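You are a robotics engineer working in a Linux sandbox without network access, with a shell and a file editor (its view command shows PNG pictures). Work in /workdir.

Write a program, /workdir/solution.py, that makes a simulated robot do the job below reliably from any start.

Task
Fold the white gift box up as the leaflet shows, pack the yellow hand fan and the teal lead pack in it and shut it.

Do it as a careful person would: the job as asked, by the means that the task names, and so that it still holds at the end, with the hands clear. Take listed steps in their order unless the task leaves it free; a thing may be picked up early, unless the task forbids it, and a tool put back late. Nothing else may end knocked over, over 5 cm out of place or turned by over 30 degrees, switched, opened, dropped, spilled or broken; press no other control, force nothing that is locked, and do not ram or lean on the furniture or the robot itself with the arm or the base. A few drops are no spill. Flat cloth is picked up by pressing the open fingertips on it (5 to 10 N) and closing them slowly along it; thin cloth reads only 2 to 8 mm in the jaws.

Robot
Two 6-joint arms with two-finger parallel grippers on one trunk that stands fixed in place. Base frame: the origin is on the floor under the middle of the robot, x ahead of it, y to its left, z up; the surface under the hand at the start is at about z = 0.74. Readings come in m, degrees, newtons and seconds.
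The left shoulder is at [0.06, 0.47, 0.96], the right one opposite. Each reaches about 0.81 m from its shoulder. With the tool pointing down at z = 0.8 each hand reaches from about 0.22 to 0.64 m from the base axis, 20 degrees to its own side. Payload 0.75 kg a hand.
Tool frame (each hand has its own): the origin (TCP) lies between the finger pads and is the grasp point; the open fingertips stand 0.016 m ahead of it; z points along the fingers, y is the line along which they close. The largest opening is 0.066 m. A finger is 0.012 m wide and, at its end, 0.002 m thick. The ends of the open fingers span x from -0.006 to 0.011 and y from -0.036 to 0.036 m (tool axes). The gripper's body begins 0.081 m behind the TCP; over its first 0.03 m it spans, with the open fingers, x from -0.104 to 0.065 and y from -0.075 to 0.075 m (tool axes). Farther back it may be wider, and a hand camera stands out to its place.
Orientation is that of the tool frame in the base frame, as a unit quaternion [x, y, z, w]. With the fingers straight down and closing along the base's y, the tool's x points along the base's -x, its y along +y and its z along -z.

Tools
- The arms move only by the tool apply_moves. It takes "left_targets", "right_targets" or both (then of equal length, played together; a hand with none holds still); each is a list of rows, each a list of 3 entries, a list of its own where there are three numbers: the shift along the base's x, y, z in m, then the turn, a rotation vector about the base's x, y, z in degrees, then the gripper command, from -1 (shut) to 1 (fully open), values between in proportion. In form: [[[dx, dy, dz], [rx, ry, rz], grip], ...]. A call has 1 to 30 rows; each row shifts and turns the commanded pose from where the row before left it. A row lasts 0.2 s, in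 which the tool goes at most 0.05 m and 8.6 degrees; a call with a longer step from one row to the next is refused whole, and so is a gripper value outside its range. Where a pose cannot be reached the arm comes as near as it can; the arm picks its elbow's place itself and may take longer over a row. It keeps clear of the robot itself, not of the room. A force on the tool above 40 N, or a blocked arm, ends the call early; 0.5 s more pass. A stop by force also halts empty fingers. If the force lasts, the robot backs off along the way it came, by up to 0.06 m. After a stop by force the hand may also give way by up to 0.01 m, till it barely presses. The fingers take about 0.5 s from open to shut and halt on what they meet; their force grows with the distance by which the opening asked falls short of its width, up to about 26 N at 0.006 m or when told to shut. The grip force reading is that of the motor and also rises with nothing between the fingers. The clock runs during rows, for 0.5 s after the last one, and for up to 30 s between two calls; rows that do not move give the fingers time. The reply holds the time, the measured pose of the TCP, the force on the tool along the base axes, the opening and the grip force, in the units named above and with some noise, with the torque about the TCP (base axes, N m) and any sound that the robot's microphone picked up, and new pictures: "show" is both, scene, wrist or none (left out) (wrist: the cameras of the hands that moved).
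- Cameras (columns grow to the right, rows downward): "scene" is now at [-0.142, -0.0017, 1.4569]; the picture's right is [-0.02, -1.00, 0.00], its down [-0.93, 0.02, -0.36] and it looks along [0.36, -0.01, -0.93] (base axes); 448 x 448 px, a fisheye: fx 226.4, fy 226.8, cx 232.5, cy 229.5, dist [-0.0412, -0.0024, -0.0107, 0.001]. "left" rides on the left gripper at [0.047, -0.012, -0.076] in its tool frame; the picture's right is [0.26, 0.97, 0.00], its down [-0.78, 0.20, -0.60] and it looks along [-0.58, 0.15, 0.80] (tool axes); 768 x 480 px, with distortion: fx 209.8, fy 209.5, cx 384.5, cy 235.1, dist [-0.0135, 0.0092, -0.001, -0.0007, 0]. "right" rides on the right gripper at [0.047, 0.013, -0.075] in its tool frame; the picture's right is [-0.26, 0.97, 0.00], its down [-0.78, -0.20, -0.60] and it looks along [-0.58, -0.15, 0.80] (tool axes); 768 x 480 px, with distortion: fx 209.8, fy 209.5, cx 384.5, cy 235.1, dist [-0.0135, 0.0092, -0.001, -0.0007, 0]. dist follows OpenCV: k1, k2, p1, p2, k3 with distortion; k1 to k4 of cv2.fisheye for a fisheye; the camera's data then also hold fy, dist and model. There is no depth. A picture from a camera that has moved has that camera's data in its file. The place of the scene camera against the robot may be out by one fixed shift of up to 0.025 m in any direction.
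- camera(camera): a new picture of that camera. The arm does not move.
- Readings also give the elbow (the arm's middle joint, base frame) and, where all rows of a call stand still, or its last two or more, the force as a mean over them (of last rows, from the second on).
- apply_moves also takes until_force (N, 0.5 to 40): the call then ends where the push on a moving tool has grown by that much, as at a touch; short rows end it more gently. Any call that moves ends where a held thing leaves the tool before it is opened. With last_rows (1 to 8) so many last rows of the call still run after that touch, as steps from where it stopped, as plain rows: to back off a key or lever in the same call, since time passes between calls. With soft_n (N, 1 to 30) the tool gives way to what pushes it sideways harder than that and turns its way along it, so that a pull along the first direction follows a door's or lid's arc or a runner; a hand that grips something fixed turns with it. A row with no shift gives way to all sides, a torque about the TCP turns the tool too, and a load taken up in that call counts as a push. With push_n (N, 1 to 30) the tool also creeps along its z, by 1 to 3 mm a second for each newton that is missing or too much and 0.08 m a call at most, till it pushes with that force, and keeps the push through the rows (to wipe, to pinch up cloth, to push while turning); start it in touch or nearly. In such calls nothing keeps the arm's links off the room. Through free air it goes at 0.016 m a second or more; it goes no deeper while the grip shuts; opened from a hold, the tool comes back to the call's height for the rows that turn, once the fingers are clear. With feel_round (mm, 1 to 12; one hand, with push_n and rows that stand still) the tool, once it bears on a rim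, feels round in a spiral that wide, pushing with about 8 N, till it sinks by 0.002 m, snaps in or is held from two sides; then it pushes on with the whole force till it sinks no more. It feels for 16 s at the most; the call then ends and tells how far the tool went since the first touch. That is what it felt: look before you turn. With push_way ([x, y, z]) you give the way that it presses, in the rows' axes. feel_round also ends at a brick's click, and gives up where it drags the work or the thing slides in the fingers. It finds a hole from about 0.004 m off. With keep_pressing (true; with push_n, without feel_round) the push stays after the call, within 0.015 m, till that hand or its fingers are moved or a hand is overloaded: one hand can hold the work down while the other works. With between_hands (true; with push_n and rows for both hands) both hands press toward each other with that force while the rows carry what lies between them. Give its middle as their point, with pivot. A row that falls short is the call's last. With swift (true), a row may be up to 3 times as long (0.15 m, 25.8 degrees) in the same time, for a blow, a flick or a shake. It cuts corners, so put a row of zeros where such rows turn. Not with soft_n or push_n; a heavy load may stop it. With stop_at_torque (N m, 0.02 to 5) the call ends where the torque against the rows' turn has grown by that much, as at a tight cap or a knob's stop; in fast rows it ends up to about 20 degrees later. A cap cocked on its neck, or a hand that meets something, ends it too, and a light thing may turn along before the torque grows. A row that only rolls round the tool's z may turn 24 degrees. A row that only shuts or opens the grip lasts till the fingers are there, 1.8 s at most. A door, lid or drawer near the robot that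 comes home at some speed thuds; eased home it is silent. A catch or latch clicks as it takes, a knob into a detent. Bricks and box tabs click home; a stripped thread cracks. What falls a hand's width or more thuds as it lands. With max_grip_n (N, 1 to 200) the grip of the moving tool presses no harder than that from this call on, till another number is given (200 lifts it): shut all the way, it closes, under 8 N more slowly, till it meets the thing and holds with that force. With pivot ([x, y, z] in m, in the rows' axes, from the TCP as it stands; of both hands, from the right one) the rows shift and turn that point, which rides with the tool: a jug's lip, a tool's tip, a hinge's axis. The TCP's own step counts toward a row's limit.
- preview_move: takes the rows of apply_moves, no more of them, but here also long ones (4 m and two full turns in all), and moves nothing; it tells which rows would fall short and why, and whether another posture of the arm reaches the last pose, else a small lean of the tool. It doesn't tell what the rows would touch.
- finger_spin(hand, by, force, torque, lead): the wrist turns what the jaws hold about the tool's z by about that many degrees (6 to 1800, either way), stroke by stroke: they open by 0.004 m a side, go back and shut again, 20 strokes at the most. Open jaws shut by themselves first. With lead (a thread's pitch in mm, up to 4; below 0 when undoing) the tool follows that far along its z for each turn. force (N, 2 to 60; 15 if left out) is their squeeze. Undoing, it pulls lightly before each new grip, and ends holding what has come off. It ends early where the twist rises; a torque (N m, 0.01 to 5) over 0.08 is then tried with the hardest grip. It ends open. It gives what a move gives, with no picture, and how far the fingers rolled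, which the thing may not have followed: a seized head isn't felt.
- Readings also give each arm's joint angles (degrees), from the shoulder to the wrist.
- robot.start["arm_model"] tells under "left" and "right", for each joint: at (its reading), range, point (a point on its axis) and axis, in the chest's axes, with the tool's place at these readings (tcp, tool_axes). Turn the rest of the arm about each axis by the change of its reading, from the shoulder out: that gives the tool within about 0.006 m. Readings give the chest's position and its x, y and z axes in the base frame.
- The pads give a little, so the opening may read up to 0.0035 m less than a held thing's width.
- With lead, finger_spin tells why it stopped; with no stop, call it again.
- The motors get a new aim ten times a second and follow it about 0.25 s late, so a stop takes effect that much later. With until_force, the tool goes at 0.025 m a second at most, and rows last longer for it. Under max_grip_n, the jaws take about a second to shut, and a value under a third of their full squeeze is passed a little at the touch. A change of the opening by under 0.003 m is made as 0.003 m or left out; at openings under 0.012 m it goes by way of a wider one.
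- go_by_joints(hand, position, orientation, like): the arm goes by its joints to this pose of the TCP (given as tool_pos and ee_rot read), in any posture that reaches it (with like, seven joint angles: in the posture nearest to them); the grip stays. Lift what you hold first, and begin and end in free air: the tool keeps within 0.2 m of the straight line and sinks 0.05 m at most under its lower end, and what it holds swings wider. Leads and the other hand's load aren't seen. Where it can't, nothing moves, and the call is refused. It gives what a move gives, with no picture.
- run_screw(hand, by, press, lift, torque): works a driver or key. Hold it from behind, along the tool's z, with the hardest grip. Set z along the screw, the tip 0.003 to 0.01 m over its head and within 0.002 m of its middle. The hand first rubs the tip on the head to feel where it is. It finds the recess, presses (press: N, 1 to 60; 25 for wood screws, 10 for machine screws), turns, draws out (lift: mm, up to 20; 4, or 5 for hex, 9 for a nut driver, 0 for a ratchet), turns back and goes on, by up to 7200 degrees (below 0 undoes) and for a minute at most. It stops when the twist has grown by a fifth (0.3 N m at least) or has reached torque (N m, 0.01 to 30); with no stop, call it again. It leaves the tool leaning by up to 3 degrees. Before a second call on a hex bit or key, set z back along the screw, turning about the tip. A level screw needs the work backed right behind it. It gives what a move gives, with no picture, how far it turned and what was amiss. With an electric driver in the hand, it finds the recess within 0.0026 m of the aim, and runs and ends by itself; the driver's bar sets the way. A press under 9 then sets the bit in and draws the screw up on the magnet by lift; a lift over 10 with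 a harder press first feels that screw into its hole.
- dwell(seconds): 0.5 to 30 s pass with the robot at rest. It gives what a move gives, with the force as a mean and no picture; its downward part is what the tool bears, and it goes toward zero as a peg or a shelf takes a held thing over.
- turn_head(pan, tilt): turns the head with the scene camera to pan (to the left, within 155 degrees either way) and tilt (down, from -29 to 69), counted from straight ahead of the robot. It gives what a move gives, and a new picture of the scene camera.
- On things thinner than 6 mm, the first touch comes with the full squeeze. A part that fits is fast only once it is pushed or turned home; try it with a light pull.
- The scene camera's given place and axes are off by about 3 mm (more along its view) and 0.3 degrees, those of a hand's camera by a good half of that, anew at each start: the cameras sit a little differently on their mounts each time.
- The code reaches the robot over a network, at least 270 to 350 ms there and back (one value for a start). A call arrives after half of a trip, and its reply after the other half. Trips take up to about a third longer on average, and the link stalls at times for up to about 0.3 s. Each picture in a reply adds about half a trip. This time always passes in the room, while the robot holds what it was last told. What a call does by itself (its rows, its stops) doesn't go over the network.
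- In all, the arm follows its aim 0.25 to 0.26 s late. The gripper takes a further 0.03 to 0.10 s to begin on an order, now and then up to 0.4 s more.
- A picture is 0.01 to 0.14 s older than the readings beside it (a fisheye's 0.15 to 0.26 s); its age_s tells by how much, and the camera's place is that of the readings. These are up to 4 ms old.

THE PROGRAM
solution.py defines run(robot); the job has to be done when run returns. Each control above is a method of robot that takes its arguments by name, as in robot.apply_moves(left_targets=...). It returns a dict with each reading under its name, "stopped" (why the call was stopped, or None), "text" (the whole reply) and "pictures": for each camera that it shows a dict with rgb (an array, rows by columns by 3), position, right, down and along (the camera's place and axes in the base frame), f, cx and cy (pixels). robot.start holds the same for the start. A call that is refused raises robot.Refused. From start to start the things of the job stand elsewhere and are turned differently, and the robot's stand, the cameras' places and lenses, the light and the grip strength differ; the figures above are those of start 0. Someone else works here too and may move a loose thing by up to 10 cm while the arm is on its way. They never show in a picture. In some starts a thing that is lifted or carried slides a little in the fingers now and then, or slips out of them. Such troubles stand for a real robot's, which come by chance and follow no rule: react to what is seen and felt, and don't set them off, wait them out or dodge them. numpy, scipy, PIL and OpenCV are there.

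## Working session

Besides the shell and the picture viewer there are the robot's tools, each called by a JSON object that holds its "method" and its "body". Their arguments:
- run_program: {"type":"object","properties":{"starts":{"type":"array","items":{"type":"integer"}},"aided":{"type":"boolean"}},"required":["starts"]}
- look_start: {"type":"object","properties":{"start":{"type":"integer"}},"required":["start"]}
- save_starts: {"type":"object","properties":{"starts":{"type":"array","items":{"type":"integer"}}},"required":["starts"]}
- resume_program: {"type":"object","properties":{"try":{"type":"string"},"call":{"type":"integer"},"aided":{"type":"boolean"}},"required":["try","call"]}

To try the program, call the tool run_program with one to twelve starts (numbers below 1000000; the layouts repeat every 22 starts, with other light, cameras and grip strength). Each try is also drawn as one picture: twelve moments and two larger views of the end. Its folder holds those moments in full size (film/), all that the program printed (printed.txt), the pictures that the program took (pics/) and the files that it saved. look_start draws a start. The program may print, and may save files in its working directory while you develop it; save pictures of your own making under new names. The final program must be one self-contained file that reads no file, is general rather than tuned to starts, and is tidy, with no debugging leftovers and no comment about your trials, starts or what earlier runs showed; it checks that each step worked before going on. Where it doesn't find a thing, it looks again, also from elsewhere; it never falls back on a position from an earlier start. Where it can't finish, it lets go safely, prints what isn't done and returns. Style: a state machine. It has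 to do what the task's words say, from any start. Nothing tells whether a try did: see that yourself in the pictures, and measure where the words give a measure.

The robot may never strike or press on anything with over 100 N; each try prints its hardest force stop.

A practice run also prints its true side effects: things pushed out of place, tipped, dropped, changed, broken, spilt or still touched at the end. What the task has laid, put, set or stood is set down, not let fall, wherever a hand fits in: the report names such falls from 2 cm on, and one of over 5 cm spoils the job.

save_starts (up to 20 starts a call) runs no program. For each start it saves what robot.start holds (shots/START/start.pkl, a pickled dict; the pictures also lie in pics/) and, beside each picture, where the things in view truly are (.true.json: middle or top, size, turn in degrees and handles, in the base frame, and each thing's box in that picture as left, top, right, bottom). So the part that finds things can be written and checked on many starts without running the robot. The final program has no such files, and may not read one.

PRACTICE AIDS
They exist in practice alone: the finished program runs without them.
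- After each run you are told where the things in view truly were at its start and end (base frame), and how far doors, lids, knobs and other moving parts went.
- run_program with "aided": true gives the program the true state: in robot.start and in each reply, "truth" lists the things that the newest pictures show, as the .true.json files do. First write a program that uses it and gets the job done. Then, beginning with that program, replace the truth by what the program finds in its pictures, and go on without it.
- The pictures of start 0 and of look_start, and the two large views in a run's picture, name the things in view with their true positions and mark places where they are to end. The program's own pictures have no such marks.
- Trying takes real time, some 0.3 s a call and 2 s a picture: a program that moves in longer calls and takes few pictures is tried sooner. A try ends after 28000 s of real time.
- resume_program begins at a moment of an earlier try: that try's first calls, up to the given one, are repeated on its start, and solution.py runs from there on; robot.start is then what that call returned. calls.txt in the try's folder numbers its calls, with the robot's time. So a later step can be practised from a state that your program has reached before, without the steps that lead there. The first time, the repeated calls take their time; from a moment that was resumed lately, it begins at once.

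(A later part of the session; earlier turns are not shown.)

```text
truly, at the start (base frame, m): white gift box middle [0.282, -0.07, 0.741], turned -114.0 degrees; yellow hand fan middle [0.406, 0.406, 0.774], turned -71.0 degrees; white gift box inside top [0.285, -0.072, 0.742], turned -114.0 degrees; teal lead pack middle [0.278, -0.391, 0.751], turned -70.0 degrees; white gift box left wall top middle [0.361, 0.109, 0.741], turned to 0.0 degrees (shut 90.0, open 0.0); white gift box left outer wall middle [0.345, 0.073, 0.741], turned to -0.0 degrees (shut 90.0, open 0.0); white gift box left inner wall middle [0.377, 0.145, 0.741], turned to 0.0 degrees (shut 90.0, open 0.0); white gift box back wall middle [0.365, -0.107, 0.741], turned to -0.0 degrees (shut 90.0, open 0.0); white gift box left front ear middle [0.257, 0.094, 0.741], turned to -0.0 degrees (shut 90.0, open 0.0); white gift box right back ear middle [0.307, -0.234, 0.741], turned to 0.0 degrees (shut 90.0, open 0.0); white gift box left back ear middle [0.42, 0.022, 0.741], turned to 0.0 degrees (shut 90.0, open 0.0); white gift box lid middle [0.447, -0.143, 0.741], turned to -0.0 degrees (shut 90.0, open 0.0); white gift box right outer wall middle [0.219, -0.213, 0.741], turned to -0.0 degrees (shut 90.0, open 0.0); white gift box right lid wing middle [0.391, -0.27, 0.741], turned to 0.0 degrees (shut 90.0, open 0.0); white gift box right wall top middle [0.202, -0.249, 0.741], turned to 0.0 degrees (shut 90.0, open 0.0); white gift box front wall middle [0.199, -0.033, 0.741], turned to -0.0 degrees (shut 90.0, open 0.0)
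truly, at the end (base frame, m): white gift box middle [0.379, -0.006, 0.741], turned -91.0 degrees; white gift box right wall top middle [0.378, -0.122, 0.816], turned to 96.4 degrees (shut 90.0, open 0.0); white gift box left wall top middle [0.381, 0.11, 0.816], turned to 88.8 degrees (shut 90.0, open 0.0); white gift box right lid wing middle [0.379, -0.111, 0.786], turned to 99.8 degrees (shut 90.0, open 0.0); white gift box right outer wall middle [0.378, -0.124, 0.779], turned to 89.7 degrees (shut 90.0, open 0.0); white gift box right inner wall middle [0.378, -0.119, 0.779], turned to 83.0 degrees (shut 90.0, open 0.0); white gift box left outer wall middle [0.381, 0.113, 0.779], turned to 89.7 degrees (shut 90.0, open 0.0); white gift box left lid wing middle [0.382, 0.099, 0.786], turned to 101.0 degrees (shut 90.0, open 0.0); white gift box left inner wall middle [0.381, 0.107, 0.779], turned to 90.6 degrees (shut 90.0, open 0.0); white gift box lid middle [0.379, -0.006, 0.814], turned to 91.3 degrees (shut 90.0, open 0.0); white gift box back wall middle [0.432, -0.007, 0.779], turned to 90.9 degrees (shut 90.0, open 0.0); white gift box front wall middle [0.325, -0.005, 0.778], turned to 89.4 degrees (shut 90.0, open 0.0); white gift box tuck flap middle [0.327, -0.005, 0.777], turned to 88.3 degrees (shut 90.0, open 0.0); gift box leaflet middle [0.71, 0.029, 0.873], turned -92.0 degrees
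truly, parts that move: white gift box left wall top turns from 90 (shut) to 0 (open) degrees: 0 at the start, -3.4 to 95.7 on the way, 88.8 at the end; white gift box left outer wall turns from 90 (shut) to 0 (open) degrees: -0 at the start, -0.2 to 90.3 on the way, 89.7 at the end; white gift box left inner wall turns from 90 (shut) to 0 (open) degrees: 0 at the start, -0.5 to 105.9 on the way, 90.6 at the end; white gift box back wall turns from 90 (shut) to 0 (open) degrees: -0 at the start, -0 to 164.6 on the way, 90.9 at the end; white gift box left front ear turns from 90 (shut) to 0 (open) degrees: -0 at the start, -76.2 to 164.8 on the way, 89.5 at the end; white gift box right back ear turns from 90 (shut) to 0 (open) degrees: 0 at the start, -72.7 to 155.6 on the way, 89.5 at the end; white gift box left back ear turns from 90 (shut) to 0 (open) degrees: 0 at the start, -72.7 to 153 on the way, 89.5 at the end; white gift box lid turns from 90 (shut) to 0 (open) degrees: -0 at the start, -140 to 91.3 on the way, 91.3 at the end
Done: the box is folded, packed and shut.
n342 real 1066 (379, -6, -1.0, 0) lid=91

start 263: the program ran to its end; ended at 781 s after 348 calls; force stops 0; side effects: none; picture: runs/103_start263/film.png
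truly, at the start (base frame, m): white gift box middle [0.286, -0.005, 0.741], turned -113.0 degrees; yellow hand fan middle [0.313, 0.425, 0.774], turned 110.0 degrees; white gift box inside top [0.289, -0.007, 0.742], turned -113.0 degrees; teal lead pack middle [0.352, -0.41, 0.751], turned -48.0 degrees; white gift box left outer wall middle [0.347, 0.138, 0.741], turned to -0.0 degrees (shut 90.0, open 0.0); white gift box left wall top middle [0.362, 0.175, 0.741], turned to 0.0 degrees (shut 90.0, open 0.0); white gift box left front ear middle [0.258, 0.158, 0.741], turned to -0.0 degrees (shut 90.0, open 0.0); white gift box right back ear middle [0.313, -0.169, 0.741], turned to 0.0 degrees (shut 90.0, open 0.0); white gift box left inner wall middle [0.378, 0.211, 0.741], turned to 0.0 degrees (shut 90.0, open 0.0); white gift box left back ear middle [0.422, 0.088, 0.741], turned to 0.0 degrees (shut 90.0, open 0.0); white gift box right outer wall middle [0.225, -0.149, 0.741], turned to -0.0 degrees (shut 90.0, open 0.0); white gift box right wall top middle [0.209, -0.185, 0.741], turned to 0.0 degrees (shut 90.0, open 0.0); white gift box right lid wing middle [0.398, -0.203, 0.741], turned to 0.0 degrees (shut 90.0, open 0.0); white gift box right inner wall middle [0.194, -0.221, 0.741], turned to 0.0 degrees (shut 90.0, open 0.0); white gift box front wall middle [0.202, 0.03, 0.741], turned to -0.0 degrees (shut 90.0, open 0.0); white gift box back wall middle [0.369, -0.041, 0.741], turned to -0.0 degrees (shut 90.0, open 0.0)
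truly, at the end (base frame, m): white gift box middle [0.382, -0.013, 0.741], turned -93.0 degrees; white gift box right wall top middle [0.376, -0.129, 0.816], turned to 96.3 degrees (shut 90.0, open 0.0); white gift box left wall top middle [0.388, 0.103, 0.816], turned to 87.8 degrees (shut 90.0, open 0.0); white gift box right lid wing middle [0.377, -0.118, 0.786], turned to 98.9 degrees (shut 90.0, open 0.0); white gift box right outer wall middle [0.376, -0.131, 0.779], turned to 89.7 degrees (shut 90.0, open 0.0); white gift box right inner wall middle [0.376, -0.126, 0.779], turned to 83.1 degrees (shut 90.0, open 0.0); white gift box left outer wall middle [0.388, 0.105, 0.779], turned to 89.7 degrees (shut 90.0, open 0.0); white gift box left lid wing middle [0.389, 0.092, 0.786], turned to 99.4 degrees (shut 90.0, open 0.0); white gift box left inner wall middle [0.388, 0.1, 0.779], turned to 91.6 degrees (shut 90.0, open 0.0); white gift box lid middle [0.382, -0.013, 0.814], turned to 91.4 degrees (shut 90.0, open 0.0); white gift box back wall middle [0.435, -0.016, 0.779], turned to 90.8 degrees (shut 90.0, open 0.0); white gift box front wall middle [0.328, -0.01, 0.778], turned to 89.4 degrees (shut 90.0, open 0.0); white gift box tuck flap middle [0.33, -0.01, 0.777], turned to 88.2 degrees (shut 90.0, open 0.0); gift box leaflet middle [0.712, -0.01, 0.873], turned -90.0 degrees
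truly, parts that move: white gift box left outer wall turns from 90 (shut) to 0 (open) degrees: -0 at the start, -0.6 to 90 on the way, 89.7 at the end; white gift box left wall top turns from 90 (shut) to 0 (open) degrees: 0 at the start, -0.5 to 94.4 on the way, 87.8 at the end; white gift box left front ear turns from 90 (shut) to 0 (open) degrees: -0 at the start, -75 to 162.9 on the way, 89.5 at the end; white gift box right back ear turns from 90 (shut) to 0 (open) degrees: 0 at the start, -76.7 to 152.7 on the way, 89.5 at the end; white gift box left inner wall turns from 90 (shut) to 0 (open) degrees: 0 at the start, 0 to 107.9 on the way, 91.6 at the end; white gift box left back ear turns from 90 (shut) to 0 (open) degrees: 0 at the start, -76.7 to 150.8 on the way, 89.5 at the end; white gift box right outer wall turns from 90 (shut) to 0 (open) degrees: -0 at the start, -0 to 90.3 on the way, 89.7 at the end; white gift box right wall top turns from 90 (shut) to 0 (open) degrees: 0 at the start, -1.2 to 96.9 on the way, 96.3 at the end
Done: the box is folded, packed and shut.
n348 real 1042 (382, -13, -3.0, 0) lid=91

start 264: the program ran to its end; ended at 786 s after 350 calls; force stops 0; side effects: none; picture: runs/103_start264/film.png
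truly, at the start (base frame, m): white gift box middle [0.365, -0.142, 0.741], turned -119.0 degrees; yellow hand fan middle [0.522, 0.285, 0.774], turned -55.0 degrees; white gift box inside top [0.369, -0.144, 0.742], turned -119.0 degrees; teal lead pack middle [0.352, -0.448, 0.751], turned 29.0 degrees; white gift box right back ear middle [0.374, -0.308, 0.741], turned to 0.0 degrees (shut 90.0, open 0.0); white gift box right outer wall middle [0.288, -0.278, 0.741], turned to -0.0 degrees (shut 90.0, open 0.0); white gift box right wall top middle [0.269, -0.313, 0.741], turned to 0.0 degrees (shut 90.0, open 0.0); white gift box back wall middle [0.445, -0.187, 0.741], turned to -0.0 degrees (shut 90.0, open 0.0); white gift box right lid wing middle [0.455, -0.351, 0.741], turned to 0.0 degrees (shut 90.0, open 0.0); white gift box right inner wall middle [0.25, -0.347, 0.741], turned to 0.0 degrees (shut 90.0, open 0.0); white gift box right front ear middle [0.219, -0.22, 0.741], turned to -0.0 degrees (shut 90.0, open 0.0); white gift box left front ear middle [0.356, 0.023, 0.741], turned to -0.0 degrees (shut 90.0, open 0.0); white gift box lid middle [0.523, -0.231, 0.741], turned to -0.0 degrees (shut 90.0, open 0.0); white gift box front wall middle [0.286, -0.097, 0.741], turned to -0.0 degrees (shut 90.0, open 0.0); white gift box left outer wall middle [0.442, -0.006, 0.741], turned to -0.0 degrees (shut 90.0, open 0.0); white gift box left wall top middle [0.462, 0.028, 0.741], turned to 0.0 degrees (shut 90.0, open 0.0)
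truly, at the end (base frame, m): white gift box middle [0.376, -0.001, 0.741], turned -92.0 degrees; white gift box left wall top middle [0.379, 0.115, 0.816], turned to 87.0 degrees (shut 90.0, open 0.0); white gift box right wall top middle [0.373, -0.117, 0.816], turned to 88.2 degrees (shut 90.0, open 0.0); white gift box left outer wall middle [0.38, 0.118, 0.779], turned to 89.7 degrees (shut 90.0, open 0.0); white gift box left lid wing middle [0.38, 0.103, 0.786], turned to 101.5 degrees (shut 90.0, open 0.0); white gift box left inner wall middle [0.379, 0.112, 0.779], turned to 92.4 degrees (shut 90.0, open 0.0); white gift box right lid wing middle [0.375, -0.11, 0.786], turned to 91.7 degrees (shut 90.0, open 0.0); white gift box right outer wall middle [0.373, -0.119, 0.779], turned to 89.7 degrees (shut 90.0, open 0.0); white gift box right inner wall middle [0.373, -0.114, 0.779], turned to 91.3 degrees (shut 90.0, open 0.0); white gift box lid middle [0.376, -0.001, 0.814], turned to 91.4 degrees (shut 90.0, open 0.0); white gift box back wall middle [0.429, -0.002, 0.779], turned to 90.9 degrees (shut 90.0, open 0.0); white gift box front wall middle [0.322, 0.0, 0.778], turned to 89.4 degrees (shut 90.0, open 0.0)
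truly, parts that move: white gift box right back ear turns from 90 (shut) to 0 (open) degrees: 0 at the start, -73.1 to 155.7 on the way, 89.5 at the end; white gift box right outer wall turns from 90 (shut) to 0 (open) degrees: -0 at the start, -0.1 to 90.3 on the way, 89.7 at the end; white gift box right wall top turns from 90 (shut) to 0 (open) degrees: 0 at the start, -3.6 to 91.2 on the way, 88.2 at the end; white gift box back wall turns from 90 (shut) to 0 (open) degrees: -0 at the start, -0 to 164.9 on the way, 90.9 at the end; white gift box right lid wing turns from 90 (shut) to 0 (open) degrees: 0 at the start, 0 to 172 on the way, 91.7 at the end; white gift box right inner wall turns from 90 (shut) to 0 (open) degrees: 0 at the start, -0.2 to 97 on the way, 91.3 at the end; white gift box right front ear turns from 90 (shut) to 0 (open) degrees: -0 at the start, -74.6 to 165.2 on the way, 89.5 at the end; white gift box left front ear turns from 90 (shut) to 0 (open) degrees: -0 at the start, -74.6 to 162.7 on the way, 89.5 at the end
Done: the box is folded, packed and shut.
n350 real 1030 (376, -1, -2.0, 0) lid=91

start 265: the program ran to its end; ended at 816 s after 378 calls; force stops 1, the hardest at 40 N; side effects: none; picture: runs/103_start265/film.png
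truly, at the start (base frame, m): white gift box middle [0.305, -0.016, 0.741], turned -121.0 degrees; yellow hand fan middle [0.439, 0.25, 0.774], turned 139.0 degrees; white gift box inside top [0.308, -0.018, 0.742], turned -121.0 degrees; teal lead pack middle [0.325, -0.32, 0.751], turned -145.0 degrees; white gift box left outer wall middle [0.385, 0.119, 0.741], turned to 0.0 degrees (shut 90.0, open 0.0); white gift box left front ear middle [0.3, 0.15, 0.741], turned to -0.0 degrees (shut 90.0, open 0.0); white gift box right lid wing middle [0.39, -0.227, 0.741], turned to 0.0 degrees (shut 90.0, open 0.0); white gift box left wall top middle [0.405, 0.153, 0.741], turned to -0.0 degrees (shut 90.0, open 0.0); white gift box right back ear middle [0.31, -0.181, 0.741], turned to 0.0 degrees (shut 90.0, open 0.0); white gift box left back ear middle [0.453, 0.059, 0.741], turned to 0.0 degrees (shut 90.0, open 0.0); white gift box front wall middle [0.227, 0.031, 0.741], turned to -0.0 degrees (shut 90.0, open 0.0); white gift box left inner wall middle [0.425, 0.186, 0.741], turned to -0.0 degrees (shut 90.0, open 0.0); white gift box back wall middle [0.383, -0.062, 0.741], turned to -0.0 degrees (shut 90.0, open 0.0); white gift box lid middle [0.46, -0.108, 0.741], turned to -0.0 degrees (shut 90.0, open 0.0); white gift box right outer wall middle [0.225, -0.15, 0.741], turned to -0.0 degrees (shut 90.0, open 0.0); white gift box right wall top middle [0.205, -0.184, 0.741], turned to 0.0 degrees (shut 90.0, open 0.0)
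truly, at the end (base frame, m): white gift box middle [0.384, 0.001, 0.741], turned -89.0 degrees; white gift box right wall top middle [0.385, -0.116, 0.816], turned to 96.6 degrees (shut 90.0, open 0.0); white gift box left wall top middle [0.383, 0.117, 0.816], turned to 88.3 degrees (shut 90.0, open 0.0); white gift box right lid wing middle [0.386, -0.106, 0.786], turned to 97.5 degrees (shut 90.0, open 0.0); white gift box right outer wall middle [0.385, -0.118, 0.779], turned to 89.7 degrees (shut 90.0, open 0.0); white gift box right inner wall middle [0.385, -0.113, 0.779], turned to 82.9 degrees (shut 90.0, open 0.0); white gift box left outer wall middle [0.383, 0.119, 0.779], turned to 89.7 degrees (shut 90.0, open 0.0); white gift box left lid wing middle [0.385, 0.106, 0.786], turned to 100.1 degrees (shut 90.0, open 0.0); white gift box left inner wall middle [0.383, 0.114, 0.779], turned to 91.2 degrees (shut 90.0, open 0.0); white gift box lid middle [0.384, 0.001, 0.814], turned to 91.4 degrees (shut 90.0, open 0.0); white gift box back wall middle [0.437, 0.001, 0.779], turned to 90.8 degrees (shut 90.0, open 0.0); white gift box front wall middle [0.33, 0.0, 0.778], turned to 89.4 degrees (shut 90.0, open 0.0); white gift box tuck flap middle [0.333, 0.0, 0.777], turned to 88.2 degrees (shut 90.0, open 0.0); gift box leaflet middle [0.719, -0.095, 0.873], turned -92.0 degrees
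truly, parts that move: white gift box left outer wall turns from 90 (shut) to 0 (open) degrees: 0 at the start, -0.4 to 90.3 on the way, 89.7 at the end; white gift box left front ear turns from 90 (shut) to 0 (open) degrees: -0 at the start, -73.6 to 162.5 on the way, 89.5 at the end; white gift box right lid wing turns from 90 (shut) to 0 (open) degrees: 0 at the start, 0 to 172 on the way, 97.5 at the end; white gift box left wall top turns from 90 (shut) to 0 (open) degrees: -0 at the start, -3.5 to 96.3 on the way, 88.3 at the end; white gift box right back ear turns from 90 (shut) to 0 (open) degrees: 0 at the start, -74 to 154.9 on the way, 89.5 at the end; white gift box left back ear turns from 90 (shut) to 0 (open) degrees: 0 at the start, -74 to 155.4 on the way, 89.5 at the end; white gift box front wall turns from 90 (shut) to 0 (open) degrees: -0 at the start, -0 to 163 on the way, 89.4 at the end; white gift box left inner wall turns from 90 (shut) to 0 (open) degrees: -0 at the start, -0 to 107.8 on the way, 91.2 at the end
Done: the box is folded, packed and shut.
n378 real 1110 (384, 1, 1.0, 0) lid=91
```

```bash
cd /workdir; for d in runs/103_*; do f=$d/dbg.txt; echo "$(basename $d) $(grep -o 'fan=([^)]*)' $f | tail -1) $(grep -o 'pack=([^)]*)' $f | tail -1) | $(grep 'seen hand fan' $f | tail -1 | cut -c18-) | missed $(grep -c MISSED $f)"; done; grep -h -A1 '!! [0-9]* [^N]' runs/103_*/dbg.txt | cut -c1-220
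```

```text
103_start254 fan=(373,-11,786,87,11) pack=(376,44,753,-2,0) |  left 0.88 [393.5 -10.9  88.5] err [ 1.1 -1.2] | missed 0
103_start255 fan=(390,-6,786,92,11) pack=(389,51,753,3,0) |  left 0.89 [410.9  -1.7  94.4] err [ 1.3 -3.3] | missed 3
103_start256 fan=(391,-11,785,89,11) pack=(391,55,753,0,0) |  left 0.89 [406.3 -14.5  87.9] err [-1.4 -3.1] | missed 2
103_start257 fan=(373,-13,787,88,11) pack=(379,41,753,179,0) |  left 0.90 [399.3   4.   89.7] err [ 0.8 -4.7] | missed 2
103_start258 fan=(393,-18,786,87,11) pack=(396,37,753,3,0) |  left 0.87 [398.6  -4.7  92. ] err [ 1.1 -1.6] | missed 3
103_start259 fan=(378,-9,786,90,11) pack=(385,46,753,0,0) |  left 0.89 [388.3   1.3  88.4] err [ 1.6 -3.2] | missed 4
103_start260 fan=(384,-7,786,88,11) pack=(386,54,753,0,0) |  left 0.88 [400.  -11.6  92. ] err [-3.3 -4.6] | missed 4
103_start261 fan=(383,0,786,90,11) pack=(386,59,753,-1,0) |  left 0.89 [401.9 -12.9  91.8] err [-0.6 -3.2] | missed 4
103_start262 fan=(382,-8,786,90,11) pack=(384,44,753,-178,0) |  left 0.88 [394.5   0.5  89.6] err [ 0.5 -3. ] | missed 3
103_start263 fan=(380,-14,786,88,11) pack=(387,39,753,0,0) |  left 0.89 [394.9  -6.7  95. ] err [ 1.3 -4.4] | missed 3
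103_start264 fan=(381,0,786,89,11) pack=(383,52,753,-177,0) |  left 0.89 [396.3   3.   91.9] err [-0.  -5.5] | missed 3
103_start265 fan=(392,5,786,89,12) pack=(389,48,753,-178,0) |  left 0.88 [408.9   3.3  88.6] err [ 1.  -2.6] | missed 4
  !! 180 stopped in row 2 (left hand): the held thing left the tool; the commanded pose is now the measured one []
#183 roll_side<fold_side l e[-2 -4 -1] | li=98 lt=76
--
  !! 321 stopped in row 4 (left hand): the held thing left the tool; the commanded pose is now the measured one []
#324 squeeze_ro<tuck_flap l e[ 6  5 -1] | flap=111 lid=33
--
  !! 166 stopped in row 2 (right hand): the force on the tool passed its limit at 40 N (the readings are from after the stop); the commanded pose is now the measured one []
#169 scoop<crease_sid l e[ 2 -3  1] w0.9 | li=74 lo=2
--
  !! 159 stopped in row 2 (right hand): the force on the tool passed its limit at 40 N (the readings are from after the stop); the commanded pose is now the measured one []
#162 scoop<crease_sid l e[1 0 0] w0.7 | li=77
--
  !! 185 stopped in row 2 (left hand): the held thing left the tool; the commanded pose is now the measured one []
#188 roll_side<fold_side l e[-1 -4  0] | li=97 lt=76
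--
  !! 227 stopped in row 3 (right hand): the held thing left the tool; the commanded pose is now the measured one []
#230 roll_side<fold_side r e[ 1  0 -2] | ri=67 rt=98
--
  !! 340 stopped in row 1 (left hand): the held thing left the tool; the commanded pose is now the measured one []
#343 tuck_flap r e[ 1  1 -1] | back=87 box=(383,-1,-1.0,0) fan=(391,-11,785,89,11) lid=60 pack=(391,55,753,0,0)
--
  !! 211 stopped in row 3 (right hand): the held thing left the tool; the commanded pose is now the measured one []
#214 roll_side<fold_side r e[1 0 0] | ri=68 rt=96
--
  !! 238 stopped in row 3 (right hand): the held thing left the tool; the commanded pose is now the measured one []
#241 roll_side<fold_side r e[-1  0  0] | ri=70 rt=95
--
  !! 348 stopped in row 3 (left hand): the held thing left the tool; the commanded pose is now the measured one []
  !! 351 stopped in row 1 (left hand): the held thing left the tool; the commanded pose is now the measured one []
#354 lower_roof<tuck_flap l e[-5 -3  0] | box=(378,-8,0.0,0) fan=(378,-9,786,90,11) flap=109 lid=44 pack=(383,46,753,0,0)
--
  !! 304 stopped in row 14 (left hand): the held thing left the tool; the commanded pose is now the measured one []
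#307 fold_wings l e[3 1 0] w4.9 r e[ 2  2 -1] w8.7 | box=(402,1,1.0,0) fan=(404,-3,786,91,11) lid=-69 lw=172 pack=(407,56,753,0,0) rw=164
--
  !! 349 stopped in row 1 (left hand): the held thing left the tool; the commanded pose is now the measured one []
#352 tuck_flap r e[0 0 0] | lid=65
--
  !! 179 stopped in row 3 (left hand): the held thing left the tool; the commanded pose is now the measured one []
#182 roll_side<fold_side l e[-1 -2 -2] | li=69 lo=89
--
  !! 331 stopped in row 3 (left hand): the held thing left the tool; the commanded pose is now the measured one []
#334 lower_roof<tuck_flap l e[0 0 0] | box=(378,-14,-3.0,0) fan=(377,-15,786,89,12) flap=105 lid=67 pack=(384,39,753,-1,0)
--
  !! 289 stopped in row 13 (left hand): the held thing left the tool; the commanded pose is now the measured one []
#292 fold_wings l e[ 1  2 -1] w5.3 r e[ 1  4 -2] w9.2 | back=91 box=(389,7,0.0,0) fan=(394,10,786,90,11) lid=-69 lw=172 pack=(396,61,753,-176,0) rw=159
--
  !! 329 stopped in row 3 (left hand): the held thing left the tool; the commanded pose is now the measured one []
#332 lower_roof<tuck_flap l e[-2  1 -5] | fan=(379,1,786,90,11) lid=55 pack=(381,53,753,-176,0)
--
  !! 234 stopped in row 2 (right hand): the force on the tool passed its limit at 40 N (the readings are from after the stop); the commanded pose is now the measured one []
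#237 crease_sid<fold_side r e[0 0 1] w1.4 | ri=7 ro=86 rt=3
--
  !! 317 stopped in row 14 (left hand): the held thing left the tool; the commanded pose is now the measured one []
#320 fold_wings l e[ 0  2 -2] w5.0 r e[ 0  0 -1] w8.6 | lid=-69 lw=172 pack=(409,54,754,180,0) ri=90 rw=166
--
  !! 362 stopped in row 5 (left hand): the held thing left the tool; the commanded pose is now the measured one []
#365 tuck_flap r e[ 3 -3  0] | box=(385,1,1.0,0) fan=(392,5,786,89,12) pack=(389,49,753,-178,0)
```

```bash
cd /workdir; cat dev/p6_job.py
```

```text
# ---------------------------------------------------------------- folding

SIDE_HINGE = np.array([0, HALF_L, CARD / 2])
PRESS = CARD + 1.5                      # height of fingertips that rest on the flat card
BITE = 10.0                             # how far past the inner crease of a side wall the jaws clamp it
TWIST = {'back': 157, 'front': 133}     # how far the ears of each wall are turned in
MIDDLE = np.array([290.0, 0, 0])        # where both hands reach the flat blank
WORK = np.array([398.0, 0, 0])          # where the front wall clears the robot's trunk
SURVEY = ((330, 200, 160, 80), (420, 130, 140, 40, 35, 20), (380, 130, 120, 0, 10, -10), (310, 130, 110, 50, 30))


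def ears_of(wall, angle):
    return {f'{hand} {wall} ear': angle for hand in HANDS}


class Folding(Hands):
    """Creases spring back by two fifths and more, so each is folded well past the angle that it is to keep."""

    def __init__(self, robot):
        super().__init__(robot)
        self.near, self.far = HANDS     # the hands that take the first and the second wing
        self.creased = set()            # the walls that have been creased

    def find_box(self):
        for pan, tilt in ((0, 62), (0, 68), (20, 55), (-20, 55)):
            self.call('turn_head', pan=pan, tilt=tilt)
            for camera in CAMERAS:
                box = find_blank(self.view(camera))
                if box:
                    return box
        raise Trouble('the flat box is nowhere to be seen')

    def survey(self):
        """Finds the flat blank, and learns from its edges how far the arms and cameras are out."""
        self.sight = Sight()
        self.box = self.plan = None
        for hand, s in SIDE.items():
            self.jump(hand, lookout(hand, 330, 330 * s, 220))
        box = self.find_box()
        views, middle = [self.view('scene')], np.clip(box.place[1], -60, 60)
        for x, y, *rest in SURVEY:
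            self.move({hand: lookout(hand, x, middle + s * y, *rest) for hand, s in SIDE.items()}, rest=1, show='wrist')
            views += [self.view(hand) for hand in HANDS]
        for hand in HANDS:
            own = [view for view in views if view.name == hand]
            self.sight.fingertips[hand] = (own[0], fingertip_pixels(own))
        agreeing = self.sight.fit(views, box, (40, 30, 20, 12, 6, 3, 3), learn=True)
        self.goal = {hand: self.pose(hand).but(gap=OPEN) for hand in HANDS}
        if agreeing < 600:
            raise Trouble('the pictures of the flat box do not agree')
        self.box = self.plan = box
        self.near, self.far = sorted(HANDS, key=self.way_to_wing)

    # The wings of the lid, which also serve as handles

    def hold_blank(self, hand):
        """Holds the flat blank down by its back wall, as near to the middle as the arm reaches."""
        spots = (70, 30), (70, 65), (70, 100), (20, 100)
        poses = [within_reach(hand, self.at(hand, [x, y, PRESS]), 26) for x, y in spots]
        self.pin(hand, next((pose for pose in poses if not stretched(hand, pose)), poses[-1]))

    def crease_wing(self, hand):
        """Scoops a wing off the table and irons it onto the lid, so that it stands up by itself."""
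        self.go_aside(hand)
        self.hold_blank(OTHER[hand])
        self.plan = self.box.but({hand + ' wing': 88})
        finger = self.scoop(hand, (190, 110), Y, 65.5)
        over = [finger(angle, 42, gap=36) for angle in (100, 120, 140, 158)]
        self.move({hand: [finger(88, 42, gap=30), *over, finger(172, 42, down=3, gap=36)]}, step=12, rest=1)
        self.move({hand: [finger(*at, gap=50) for at in ((150, 46), (125, 62), (105, 85), (85, 105))]}, step=20, rest=2)

    def wing_grip(self, hand, box, gap=0, out=0, force=(0, 0, 0)):
        along = -X * sin(6) - Y * cos(6)
        pose = self.at(hand, [181, 135, 0] - along * out, along, -UP, gap, 0, force, box.frames()[hand + ' wing'])
        return within_reach(hand, pose, about=pose.axes[:, 1])

    def way_to_wing(self, hand):
        return np.linalg.norm(self.wing_grip(hand, self.box).tip - shoulder(hand))

    def wing_stands(self, hand):
        return self.box.folds[hand + ' wing'] > 55

    def take_wing(self, hand):
        """Pinches a wing from above, after creasing it if it does not stand up yet."""
        if not self.wing_stands(hand):
            self.crease_wing(hand)
        self.plan = self.box.but({hand + ' wing': 88})
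        self.travel({hand: self.wing_grip(hand, self.plan, 60, 55)})
        self.move({hand: [self.wing_grip(hand, self.plan, gap) for gap in (60, 0)]}, step=15, rest=3)
        self.check_pinch(hand, 'wing')
        self.box = self.plan

    def carry(self, hand, place):
        """Slides the box to a place by the wing that is in the jaws, sets it flat and lets go."""
        def leaning(more):
            back = max(self.box.folds['back'], 82) + more
            return self.box.but({'back': back, 'lid': 3 - back} if 'back' in self.creased else {})

        self.plan, flat = leaning(0).but(place=place), leaning(4).but(place=place)
        sliding = [self.wing_grip(hand, box) for box in leaning(0).on_the_way(place, 5)]
        self.move({hand: sliding}, step=10, turn=3, rest=1)
        self.check_pinch(hand, 'wing')
        self.move({hand: self.wing_grip(hand, flat)}, step=10, rest=1)
        self.move({hand: [self.wing_grip(hand, flat, 40, out) for out in (0, 45)]}, step=15)
        self.box = self.plan

    def centre_blank(self):
        self.take_wing(self.near)
        self.let_go(self.far)
        self.carry(self.near, MIDDLE)
        self.inspect([self.far])

    # The long walls and their ears

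    def crease_back_wall(self):
        """Folds the back wall over the floor by a wing, with the lid kept level, and presses the crease."""
        hand, other = self.far, self.near

        def grip(back, lid, wing, bend=0, press=0):
            """With the back wall and the lid at these angles to the table."""
            box = self.box.but({'back': back, 'lid': lid - back, hand + ' wing': wing})
            return self.wing_grip(hand, box, force=arc(0, X, back + 90, bend) - arc(0, X, back, press))

        def presser(back, lid):
            return self.at(other, arc(arc(np.array([HALF_W, 70, CARD + 2]), X, back, HEIGHT), X, lid, 12), lean(14))

        self.plan = creased = self.box.but({'back': 82, 'lid': -79, hand + ' wing': 88, **ears_of('back', -25)})
        self.hold(other, self.at(other, [-16, 25, PRESS], lean(14)))
        raising = [(20, 20, 70, 1), (45, 42, 45, 1), (65, 45, 35, 1.5), (45, 5, 35), (45, -5, 40)]
        tipping = [(70, 0, 50, 2, 2), (92, 5, 60, 2.5, 2), (114, 13, 73, 2.5, 3)]
        for stage in raising + tipping if self.box.folds['back'] < 50 else tipping:
            self.move({hand: grip(*stage)}, step=8, turn=4, rest=1)
            self.check_pinch(hand, 'wing')
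        self.move({other: [self.pose(other).but(gap=0), presser(150, 26).but(95 * UP)]})
        self.move({hand: [grip(130, 18, 80, 2, 1), grip(150, 26, 88, 2.5)]}, step=8, turn=4)
        self.check_pinch(hand, 'wing')
        self.move({other: presser(150, 26).but(4 * UP)}, rest=1)
        for down in (6, 12, 18):
            self.move({hand: grip(164, 31, 88, 1), other: presser(164, 31).but(force=-down * UP)}, step=6, rest=2)
        self.move({hand: grip(155, 28, 88, 2), other: presser(150, 26).but(20 * UP)})
        self.go_aside(other)
        self.move({hand: [grip(145, 22, 88, 1.8), grip(120, 12, 88, 1), grip(88, 3, 88)]}, step=10, rest=1)
        self.verify([other], 'back', 'lid')
        self.box = self.plan = creased
        self.creased.add('back')

    def fold_back_wall(self):
        self.take_wing(self.far)
        if 'back' not in self.creased:
            self.crease_back_wall()
        self.carry(self.far, WORK)
        self.confirm('back', 'lid')

    def fold_front_wall(self):
        """Scoops the front wall up, and presses it down onto the floor with the pad of one finger."""
        hand, other = 'right', 'left'

        def pusher(angle, y=76, radius=56, down=0):
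            point = arc(np.array([-HALF_W, y, 0]), -X, angle, radius) - arc(0, -X, angle + 90, 2)
            return self.at(hand, point, lean(8, 12), -X, 30, 1, -down * UP)

        if self.box.folds['front'] > 66:
            return
        self.pin(other, self.at(other, [40, 36, PRESS], lean(10, 2), -X), -2 * X)
        self.plan = self.box.but({'front': 88, **ears_of('front', -32)})
        self.scoop(hand, (-HALF_W, 55), -X, HEIGHT, tilt=5)
        pushing = [pusher(86, 55), *map(pusher, (86, 100, 120, 140, 155)), pusher(166, down=7)]
        self.move({hand: pushing}, step=10, rest=1)
        for down in (12, 18):
            self.move({hand: pusher(166, down=down)}, rest=2)
        self.move({hand: [*map(pusher, (145, 120, 95)), pusher(85, radius=95)]}, step=12)
        self.go_aside(hand)
        self.let_go(other)
        self.confirm('front')

    def ear_grip(self, hand, wall, ear, slant=88, gap=0, out=0, force=(0, 0, 0)):
        """The pose that holds an ear from above, with the ear and its wall at these angles."""
        s, name = 1 if wall == 'back' else -1, f'{hand} {wall} ear'
        frame = self.box.but({wall: slant, name: ear}).frames()[name]
        along = -s * X * cos(12) - Y * sin(12)
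        return self.at(hand, [s * (HALF_W + 49 + out), 149, 0], along, -UP * s, gap, 0, force, frame)

    def pinch_ears(self, wall, *hands):
        """Comes in from the side, so that a wing that leans over an ear is pushed up and not down."""
        def grip(hand, gap, out=0):
            return self.ear_grip(hand, wall, self.box.folds[f'{hand} {wall} ear'], self.box.folds[wall], gap, out)

        self.travel({hand: grip(hand, 36, 45).but(self.mirror(hand) @ (22 * Y)) for hand in hands})
        self.move({hand: [grip(hand, 36, 42), grip(hand, 36), grip(hand, 0)] for hand in hands}, step=12, rest=3)
        for hand in hands:
            self.check_pinch(hand, wall + ' ear')

    def turn_in_ears(self, wall):
        """Pinches both ears of a wall and twists them in, each while the other hand steadies the box."""
        def twist(hand, start, end, count):
            return [self.ear_grip(hand, wall, ear) for ear in np.linspace(start, end, count)[1:]]

        rest = 0.59 * (TWIST[wall] - 12)
        self.pinch_ears(wall, *HANDS)
        self.plan = self.box.but(ears_of(wall, rest))
        self.move({hand: twist(hand, self.box.folds[f'{hand} {wall} ear'], 80, 8) for hand in HANDS}, rest=1)
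        for hand in HANDS:
            self.move({hand: twist(hand, 80, TWIST[wall], 5)}, rest=1)
            self.check_pinch(hand, wall + ' ear')
            self.move({hand: twist(hand, TWIST[wall], rest, 4)})
        leaving = {hand: [self.ear_grip(hand, wall, rest, gap=22, out=out) for out in (0, 45)] for hand in HANDS}
        self.move(leaving, step=15, rest=1)
        self.confirm(*ears_of(wall, rest))

    def squeeze_front_ear(self, hand):
        """Straddles the front wall and squeezes its ear flat against it, so that the ear comes to stand square."""
        def jaws(*stages):
            return [self.at(hand, [x, y, 48], lean(8), -X, gap, 1) for x, y, gap in stages]

        self.travel({hand: jaws((-64, 158, 38))[0]})
        self.move({hand: jaws((-64, 125, 38), (-58, 98, 32), (-55, 90, 11))}, step=8, rest=3)
        self.move({hand: jaws((-55, 98, 30), (-55, 125, 32), (-58, 150, 38))}, step=8, rest=1)
        self.box.folds[hand + ' front ear'] = 88

    # The double side walls

    def side_pose(self, hand, outer, top, inner, radius, gap=0, tool=None, finger=0, off=0, ahead=4, force=(0, 0, 0)):
        """A pose at the inner side wall, with outer wall, top strip and inner wall at these angles to the table."""
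        point = arc(arc(arc(SIDE_HINGE, Y, outer, 75.1), Y, top, 4.7), Y, inner, radius) - arc(0, Y, inner + 90, off)
        tool = inner if tool is None else tool
        return self.at(hand, point, X * sin(ahead) - arc(0, Y, tool, 1), -arc(0, Y, tool + 90, 1), gap, finger, force)

    def crease_side(self, hand):
        """Creases the top of a side wall. The inner crease is the weaker one, so the jaws clamp it flat meanwhile."""
        at = partial(self.side_pose, hand)

        def clamp(*stages):
            return [at(outer, tool, tool, -6) for outer, tool in stages]

        self.scoop(hand, (0, 198), Y, 73.5, tilt=5, depth=64, firm=0.6)
        straightening = (20, 28, 88), (45, 50, 89), (70, 72, 90), (89, 89, 90)
        self.move({hand: [at(*angles, 9) for angles in straightening]}, step=10, rest=1)
        self.move({hand: [at(89, 89, 90, radius, 14, finger=-1, off=1) for radius in (9, -BITE)]}, step=6, rest=1)
        self.move({hand: at(88, 90, 90, -BITE)}, rest=3)
        self.move({hand: clamp((65, 92), (40, 96), (20, 100), (7, 104))}, step=8, rest=1)
        self.check_pinch(hand, 'side wall')
        raising = clamp((25, 104), (42, 107), (58, 114), (42, 106))
        self.move({hand: [*raising, at(42, 106, 106, -6, 20)]}, step=8, rest=1)
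        self.move({hand: at(38, 104, 100, 95, 36)}, step=15, rest=1)
        self.creased.add(hand)

    def square_back_wall(self, hand):
        """Changes from pressing on the floor to holding the back wall upright, and the box down, by an ear."""
        self.let_go(hand)
        self.look([hand])
        self.pinch_ears('back', hand)
        self.move({hand: self.ear_grip(hand, 'back', 86, 88.5, force=-2 * UP)}, step=4, turn=3, rest=1)
        self.move({hand: self.pose(hand).but(gap=0, force=self.mirror(hand) @ (-1.5 * Y - 13 * UP))}, rest=1)

    def ease_back_wall(self, hand, angle):
        """Unloads the ear that holds the box, and leans the back wall out so that the side's top drops past it."""
        pose = self.pose(hand).but(gap=0, force=-2 * UP)
        self.move({hand: pose.turned(self.box.point(HALF_W, 0, 0), self.box.axes @ Y * angle)}, step=4, rest=1)

    def roll_side(self, hand, first):
        """Raises the outer wall with one finger, and with the other rolls the inner wall over the ears into the box."""
        def lifting(outer, radius=64, tool=35):
            point = arc(SIDE_HINGE, Y, outer, radius) - arc(0, Y, outer + 90, 1)
            return self.at(hand, point, -arc(0, Y, tool, 1), -arc(0, Y, tool + 90, 1), OPEN, 1)

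        def rolling(inner, tool, radius, ahead):
            tip = self.local(hand, self.side_pose(hand, 90, 170, inner, radius, off=0.75).tip)
            gap = (119 - tip[1]) / sin(tool)
            return self.side_pose(hand, 90, 170, inner, radius, gap, tool, -1, 0.75, ahead, -0.5 * Y)

        clear = self.side_pose(hand, 30, 81, 95, 105, gap=40, tool=60, off=25, ahead=0)
        self.move({hand: [clear, lifting(22, 140), lifting(12, 115)]}, step=20)
        self.move({hand: [lifting(17, 72), lifting(42, 66)]}, step=8, rest=1)
        if first:
            self.square_back_wall(OTHER[hand])
        self.move({hand: [lifting(65), lifting(80), lifting(90, tool=40)]}, step=8, rest=1)
        for stage in ((165, 42, 24, 0), (185, 50, 27, 4), (210, 64, 32, 9),
                      (235, 80, 36, 15), (252, 88, 38, 15), (261, 90, 38, 15)):
            self.move({hand: rolling(*stage)}, step=6, turn=4, rest=1, sliding=True)

    def seat_side(self, hand, first):
        """Squeezes the double wall and wipes down along it, till its two tabs click into the floor's slots."""
        def straddle(z, gap, down=0):
            return self.at(hand, [0, 116, z], lean(0, 15), Y, gap, 0, -down * UP)

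        for grip, ease in ((14, 3), (18, 2), (18, -2), (22, 3)):
            self.move({hand: straddle(42, 14)}, sliding=True)
            self.move({hand: straddle(42, 0)}, rest=6, sliding=True, max_grip_n=grip)
            if first:
                self.move({hand: straddle(42, 0, 4)}, sliding=True)
                self.ease_back_wall(OTHER[hand], ease)
            self.move({hand: [straddle(42, 0, 12), straddle(28, 0, 12)]}, step=3, rest=1, sliding=True)
            self.move({hand: self.pose(hand).but(gap=15)}, rest=2, sliding=True, max_grip_n=200)
            if self.clicks >= 2:
                return self.move({hand: straddle(110, 20)}, step=15)
        raise Trouble(f'the {hand} side wall did not click')

    def fold_side(self, hand):
        """The first side needs the back wall held square; after that it squares the box for the second."""
        other, first = OTHER[hand], hand == HANDS[0]
        layers = [f'{hand} {panel}' for panel in ('outer', 'top', 'inner')]
        if layers[0] in self.latched:
            return
        self.pin(other, self.at(other, [0, 45, PRESS], lean(10), -X), -1.5 * Y)
        self.plan = self.box.but({**dict.fromkeys(layers, 60), hand + ' front ear': 88})
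        if hand not in self.creased:
            self.squeeze_front_ear(hand)
            self.clicks = 0
            self.crease_side(hand)
        self.roll_side(hand, first)
        self.seat_side(hand, first)
        self.latched.update(layers, ('front', 'back', hand + ' front ear', hand + ' back ear'))
        self.box = self.plan = self.box.but(dict.fromkeys(self.latched, 90))
        if first:
            leaving = [self.ear_grip(other, 'back', 86, 90, gap, out) for gap, out in ((0, 0), (22, 0), (22, 45))]
            self.move({other: leaving}, step=15)
        else:
            self.move({other: [self.pose(other).but(rise * UP, gap=0) for rise in (0, 15)]})
        self.confirm()
```

```bash
cd /workdir; grep -H "Trouble\|Not done" runs/0[789]*/printed.txt runs/10*/printed.txt | sed 's/runs.//; s/.printed.txt//' | cut -c1-150 | tail -60; grep -h MISSED runs/103_*/dbg.txt | sort | uniq -c
```

```text
090_start121:Trouble in "swing the lid over": the flap is not in the left jaws.
090_start121:Trouble in "swing the lid over": the flap is not in the left jaws.
090_start121:Trouble in "swing the lid over": the flap is not in the left jaws.
090_start121:Not done: swing the lid over, tuck the flap in, press the lid shut.
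090_start122:Trouble in "swing the lid over": the box does not look as it should.
090_start122:Trouble in "swing the lid over": the flap is not in the left jaws.
090_start122:Trouble in "tuck the flap in": a pose is out of reach.
090_start122:Trouble in "tuck the flap in": a pose is out of reach.
090_start122:Trouble in "swing the lid over": the flap is not in the left jaws.
090_start122:Trouble in "swing the lid over": the flap is not in the left jaws.
090_start122:Not done: swing the lid over, tuck the flap in, press the lid shut.
090_start123:Trouble in "tuck the flap in": a pose is out of reach.
090_start123:Trouble in "tuck the flap in": a pose is out of reach.
090_start123:Trouble in "tuck the flap in": a pose is out of reach.
090_start123:Trouble in "swing the lid over": the flap is not in the left jaws.
090_start123:Trouble in "swing the lid over": the flap is not in the left jaws.
090_start123:Trouble in "swing the lid over": the flap is not in the left jaws.
090_start123:Trouble in "swing the lid over": the flap is not in the left jaws.
090_start123:Not done: swing the lid over, tuck the flap in, press the lid shut.
090_start42:Trouble in "tuck the flap in": a pose is out of reach.
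090_start42:Trouble in "tuck the flap in": a pose is out of reach.
090_start42:Trouble in "tuck the flap in": a pose is out of reach.
090_start42:Trouble in "swing the lid over": the flap is not in the left jaws.
090_start42:Trouble in "swing the lid over": the flap is not in the left jaws.
090_start42:Trouble in "swing the lid over": the right hand has slipped off the rim.
090_start42:Trouble in "swing the lid over": the flap is not in the left jaws.
090_start42:Not done: swing the lid over, tuck the flap in, press the lid shut.
092_start144:Trouble in "fold the left side": the left side wall did not click.
092_start144:Trouble in "press the lid shut": the lid has sprung open.
092_start144:Trouble in "press the lid shut": the lid has sprung open.
093_start156:Trouble in "fold the left side": stopped in row 1 (left hand): the force on the tool passed its limit at 40 N (the readings are from afte
094_start206:Trouble in "press the lid shut": the lid has sprung open.
094_start206:Trouble in "press the lid shut": the lid has sprung open.
094_start206:Trouble in "press the lid shut": the lid has sprung open.
094_start206:Trouble in "press the lid shut": the lid has sprung open.
094_start206:Not done: press the lid shut.
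094_start207:Trouble in "turn in the back ears": the back ear is not in the left jaws.
094_start207:Trouble in "turn in the back ears": the back ear is not in the right jaws.
094_start207:Trouble in "turn in the back ears": the back ear is not in the right jaws.
094_start207:Trouble in "turn in the back ears": the back ear is not in the right jaws.
094_start207:Not done: turn in the back ears, turn in the front ears, fold the left side, fold the right side, pack the lead pack, pack the hand fan, 
097_start212:Trouble in "fold the wings in": stopped in row 8 (left hand): the held thing left the tool; the commanded pose is now the measured one.
097_start212:Trouble in "tuck the flap in": the lid is stuck.
097_start218:Trouble in "fold the wings in": stopped in row 14 (left hand): the held thing left the tool; the commanded pose is now the measured one.
097_start218:Trouble in "fold the wings in": stopped in row 15 (left hand): the held thing left the tool; the commanded pose is now the measured one.
097_start220:Trouble in "fold the wings in": stopped in row 13 (left hand): the held thing left the tool; the commanded pose is now the measured one.
097_start220:Trouble in "fold the wings in": stopped in row 15 (left hand): the held thing left the tool; the commanded pose is now the measured one.
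098_start222:Trouble in "pack the hand fan": the hand fan could not be picked up.
098_start222:Trouble in "pack the hand fan": the hand fan has slipped out of the jaws.
098_start222:Trouble in "pack the hand fan": stopped in row 4 (left hand): the held thing left the tool; the commanded pose is now the measured one.
098_start222:Trouble in "pack the hand fan": stopped in row 4 (left hand): the held thing left the tool; the commanded pose is now the measured one.
098_start222:Not done: pack the hand fan, fold the wings in, swing the lid over, tuck the flap in, press the lid shut.
099_start222:Trouble in "find the box": stopped in row 16 (left hand): the held thing left the tool; the commanded pose is now the measured one.
100_start234:Trouble in "clear the table": a pose is out of reach.
101_start252:Trouble in "pack the hand fan": the hand fan could not be picked up.
101_start252:Trouble in "pack the hand fan": the hand fan could not be picked up.
101_start252:Trouble in "pack the hand fan": the hand fan could not be picked up.
101_start252:Trouble in "pack the hand fan": the hand fan could not be picked up.
101_start252:Not done: pack the hand fan, fold the wings in, swing the lid over, tuck the flap in, press the lid shut.
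101_start253:Trouble in "fold the right side": stopped in row 3 (right hand): the force on the tool passed its limit at 40 N (the readings are from af
      4   . MISSED scoop<crease_sid
     19   . MISSED scoop<crease_win
     12   . MISSED scoop<fold_front
```

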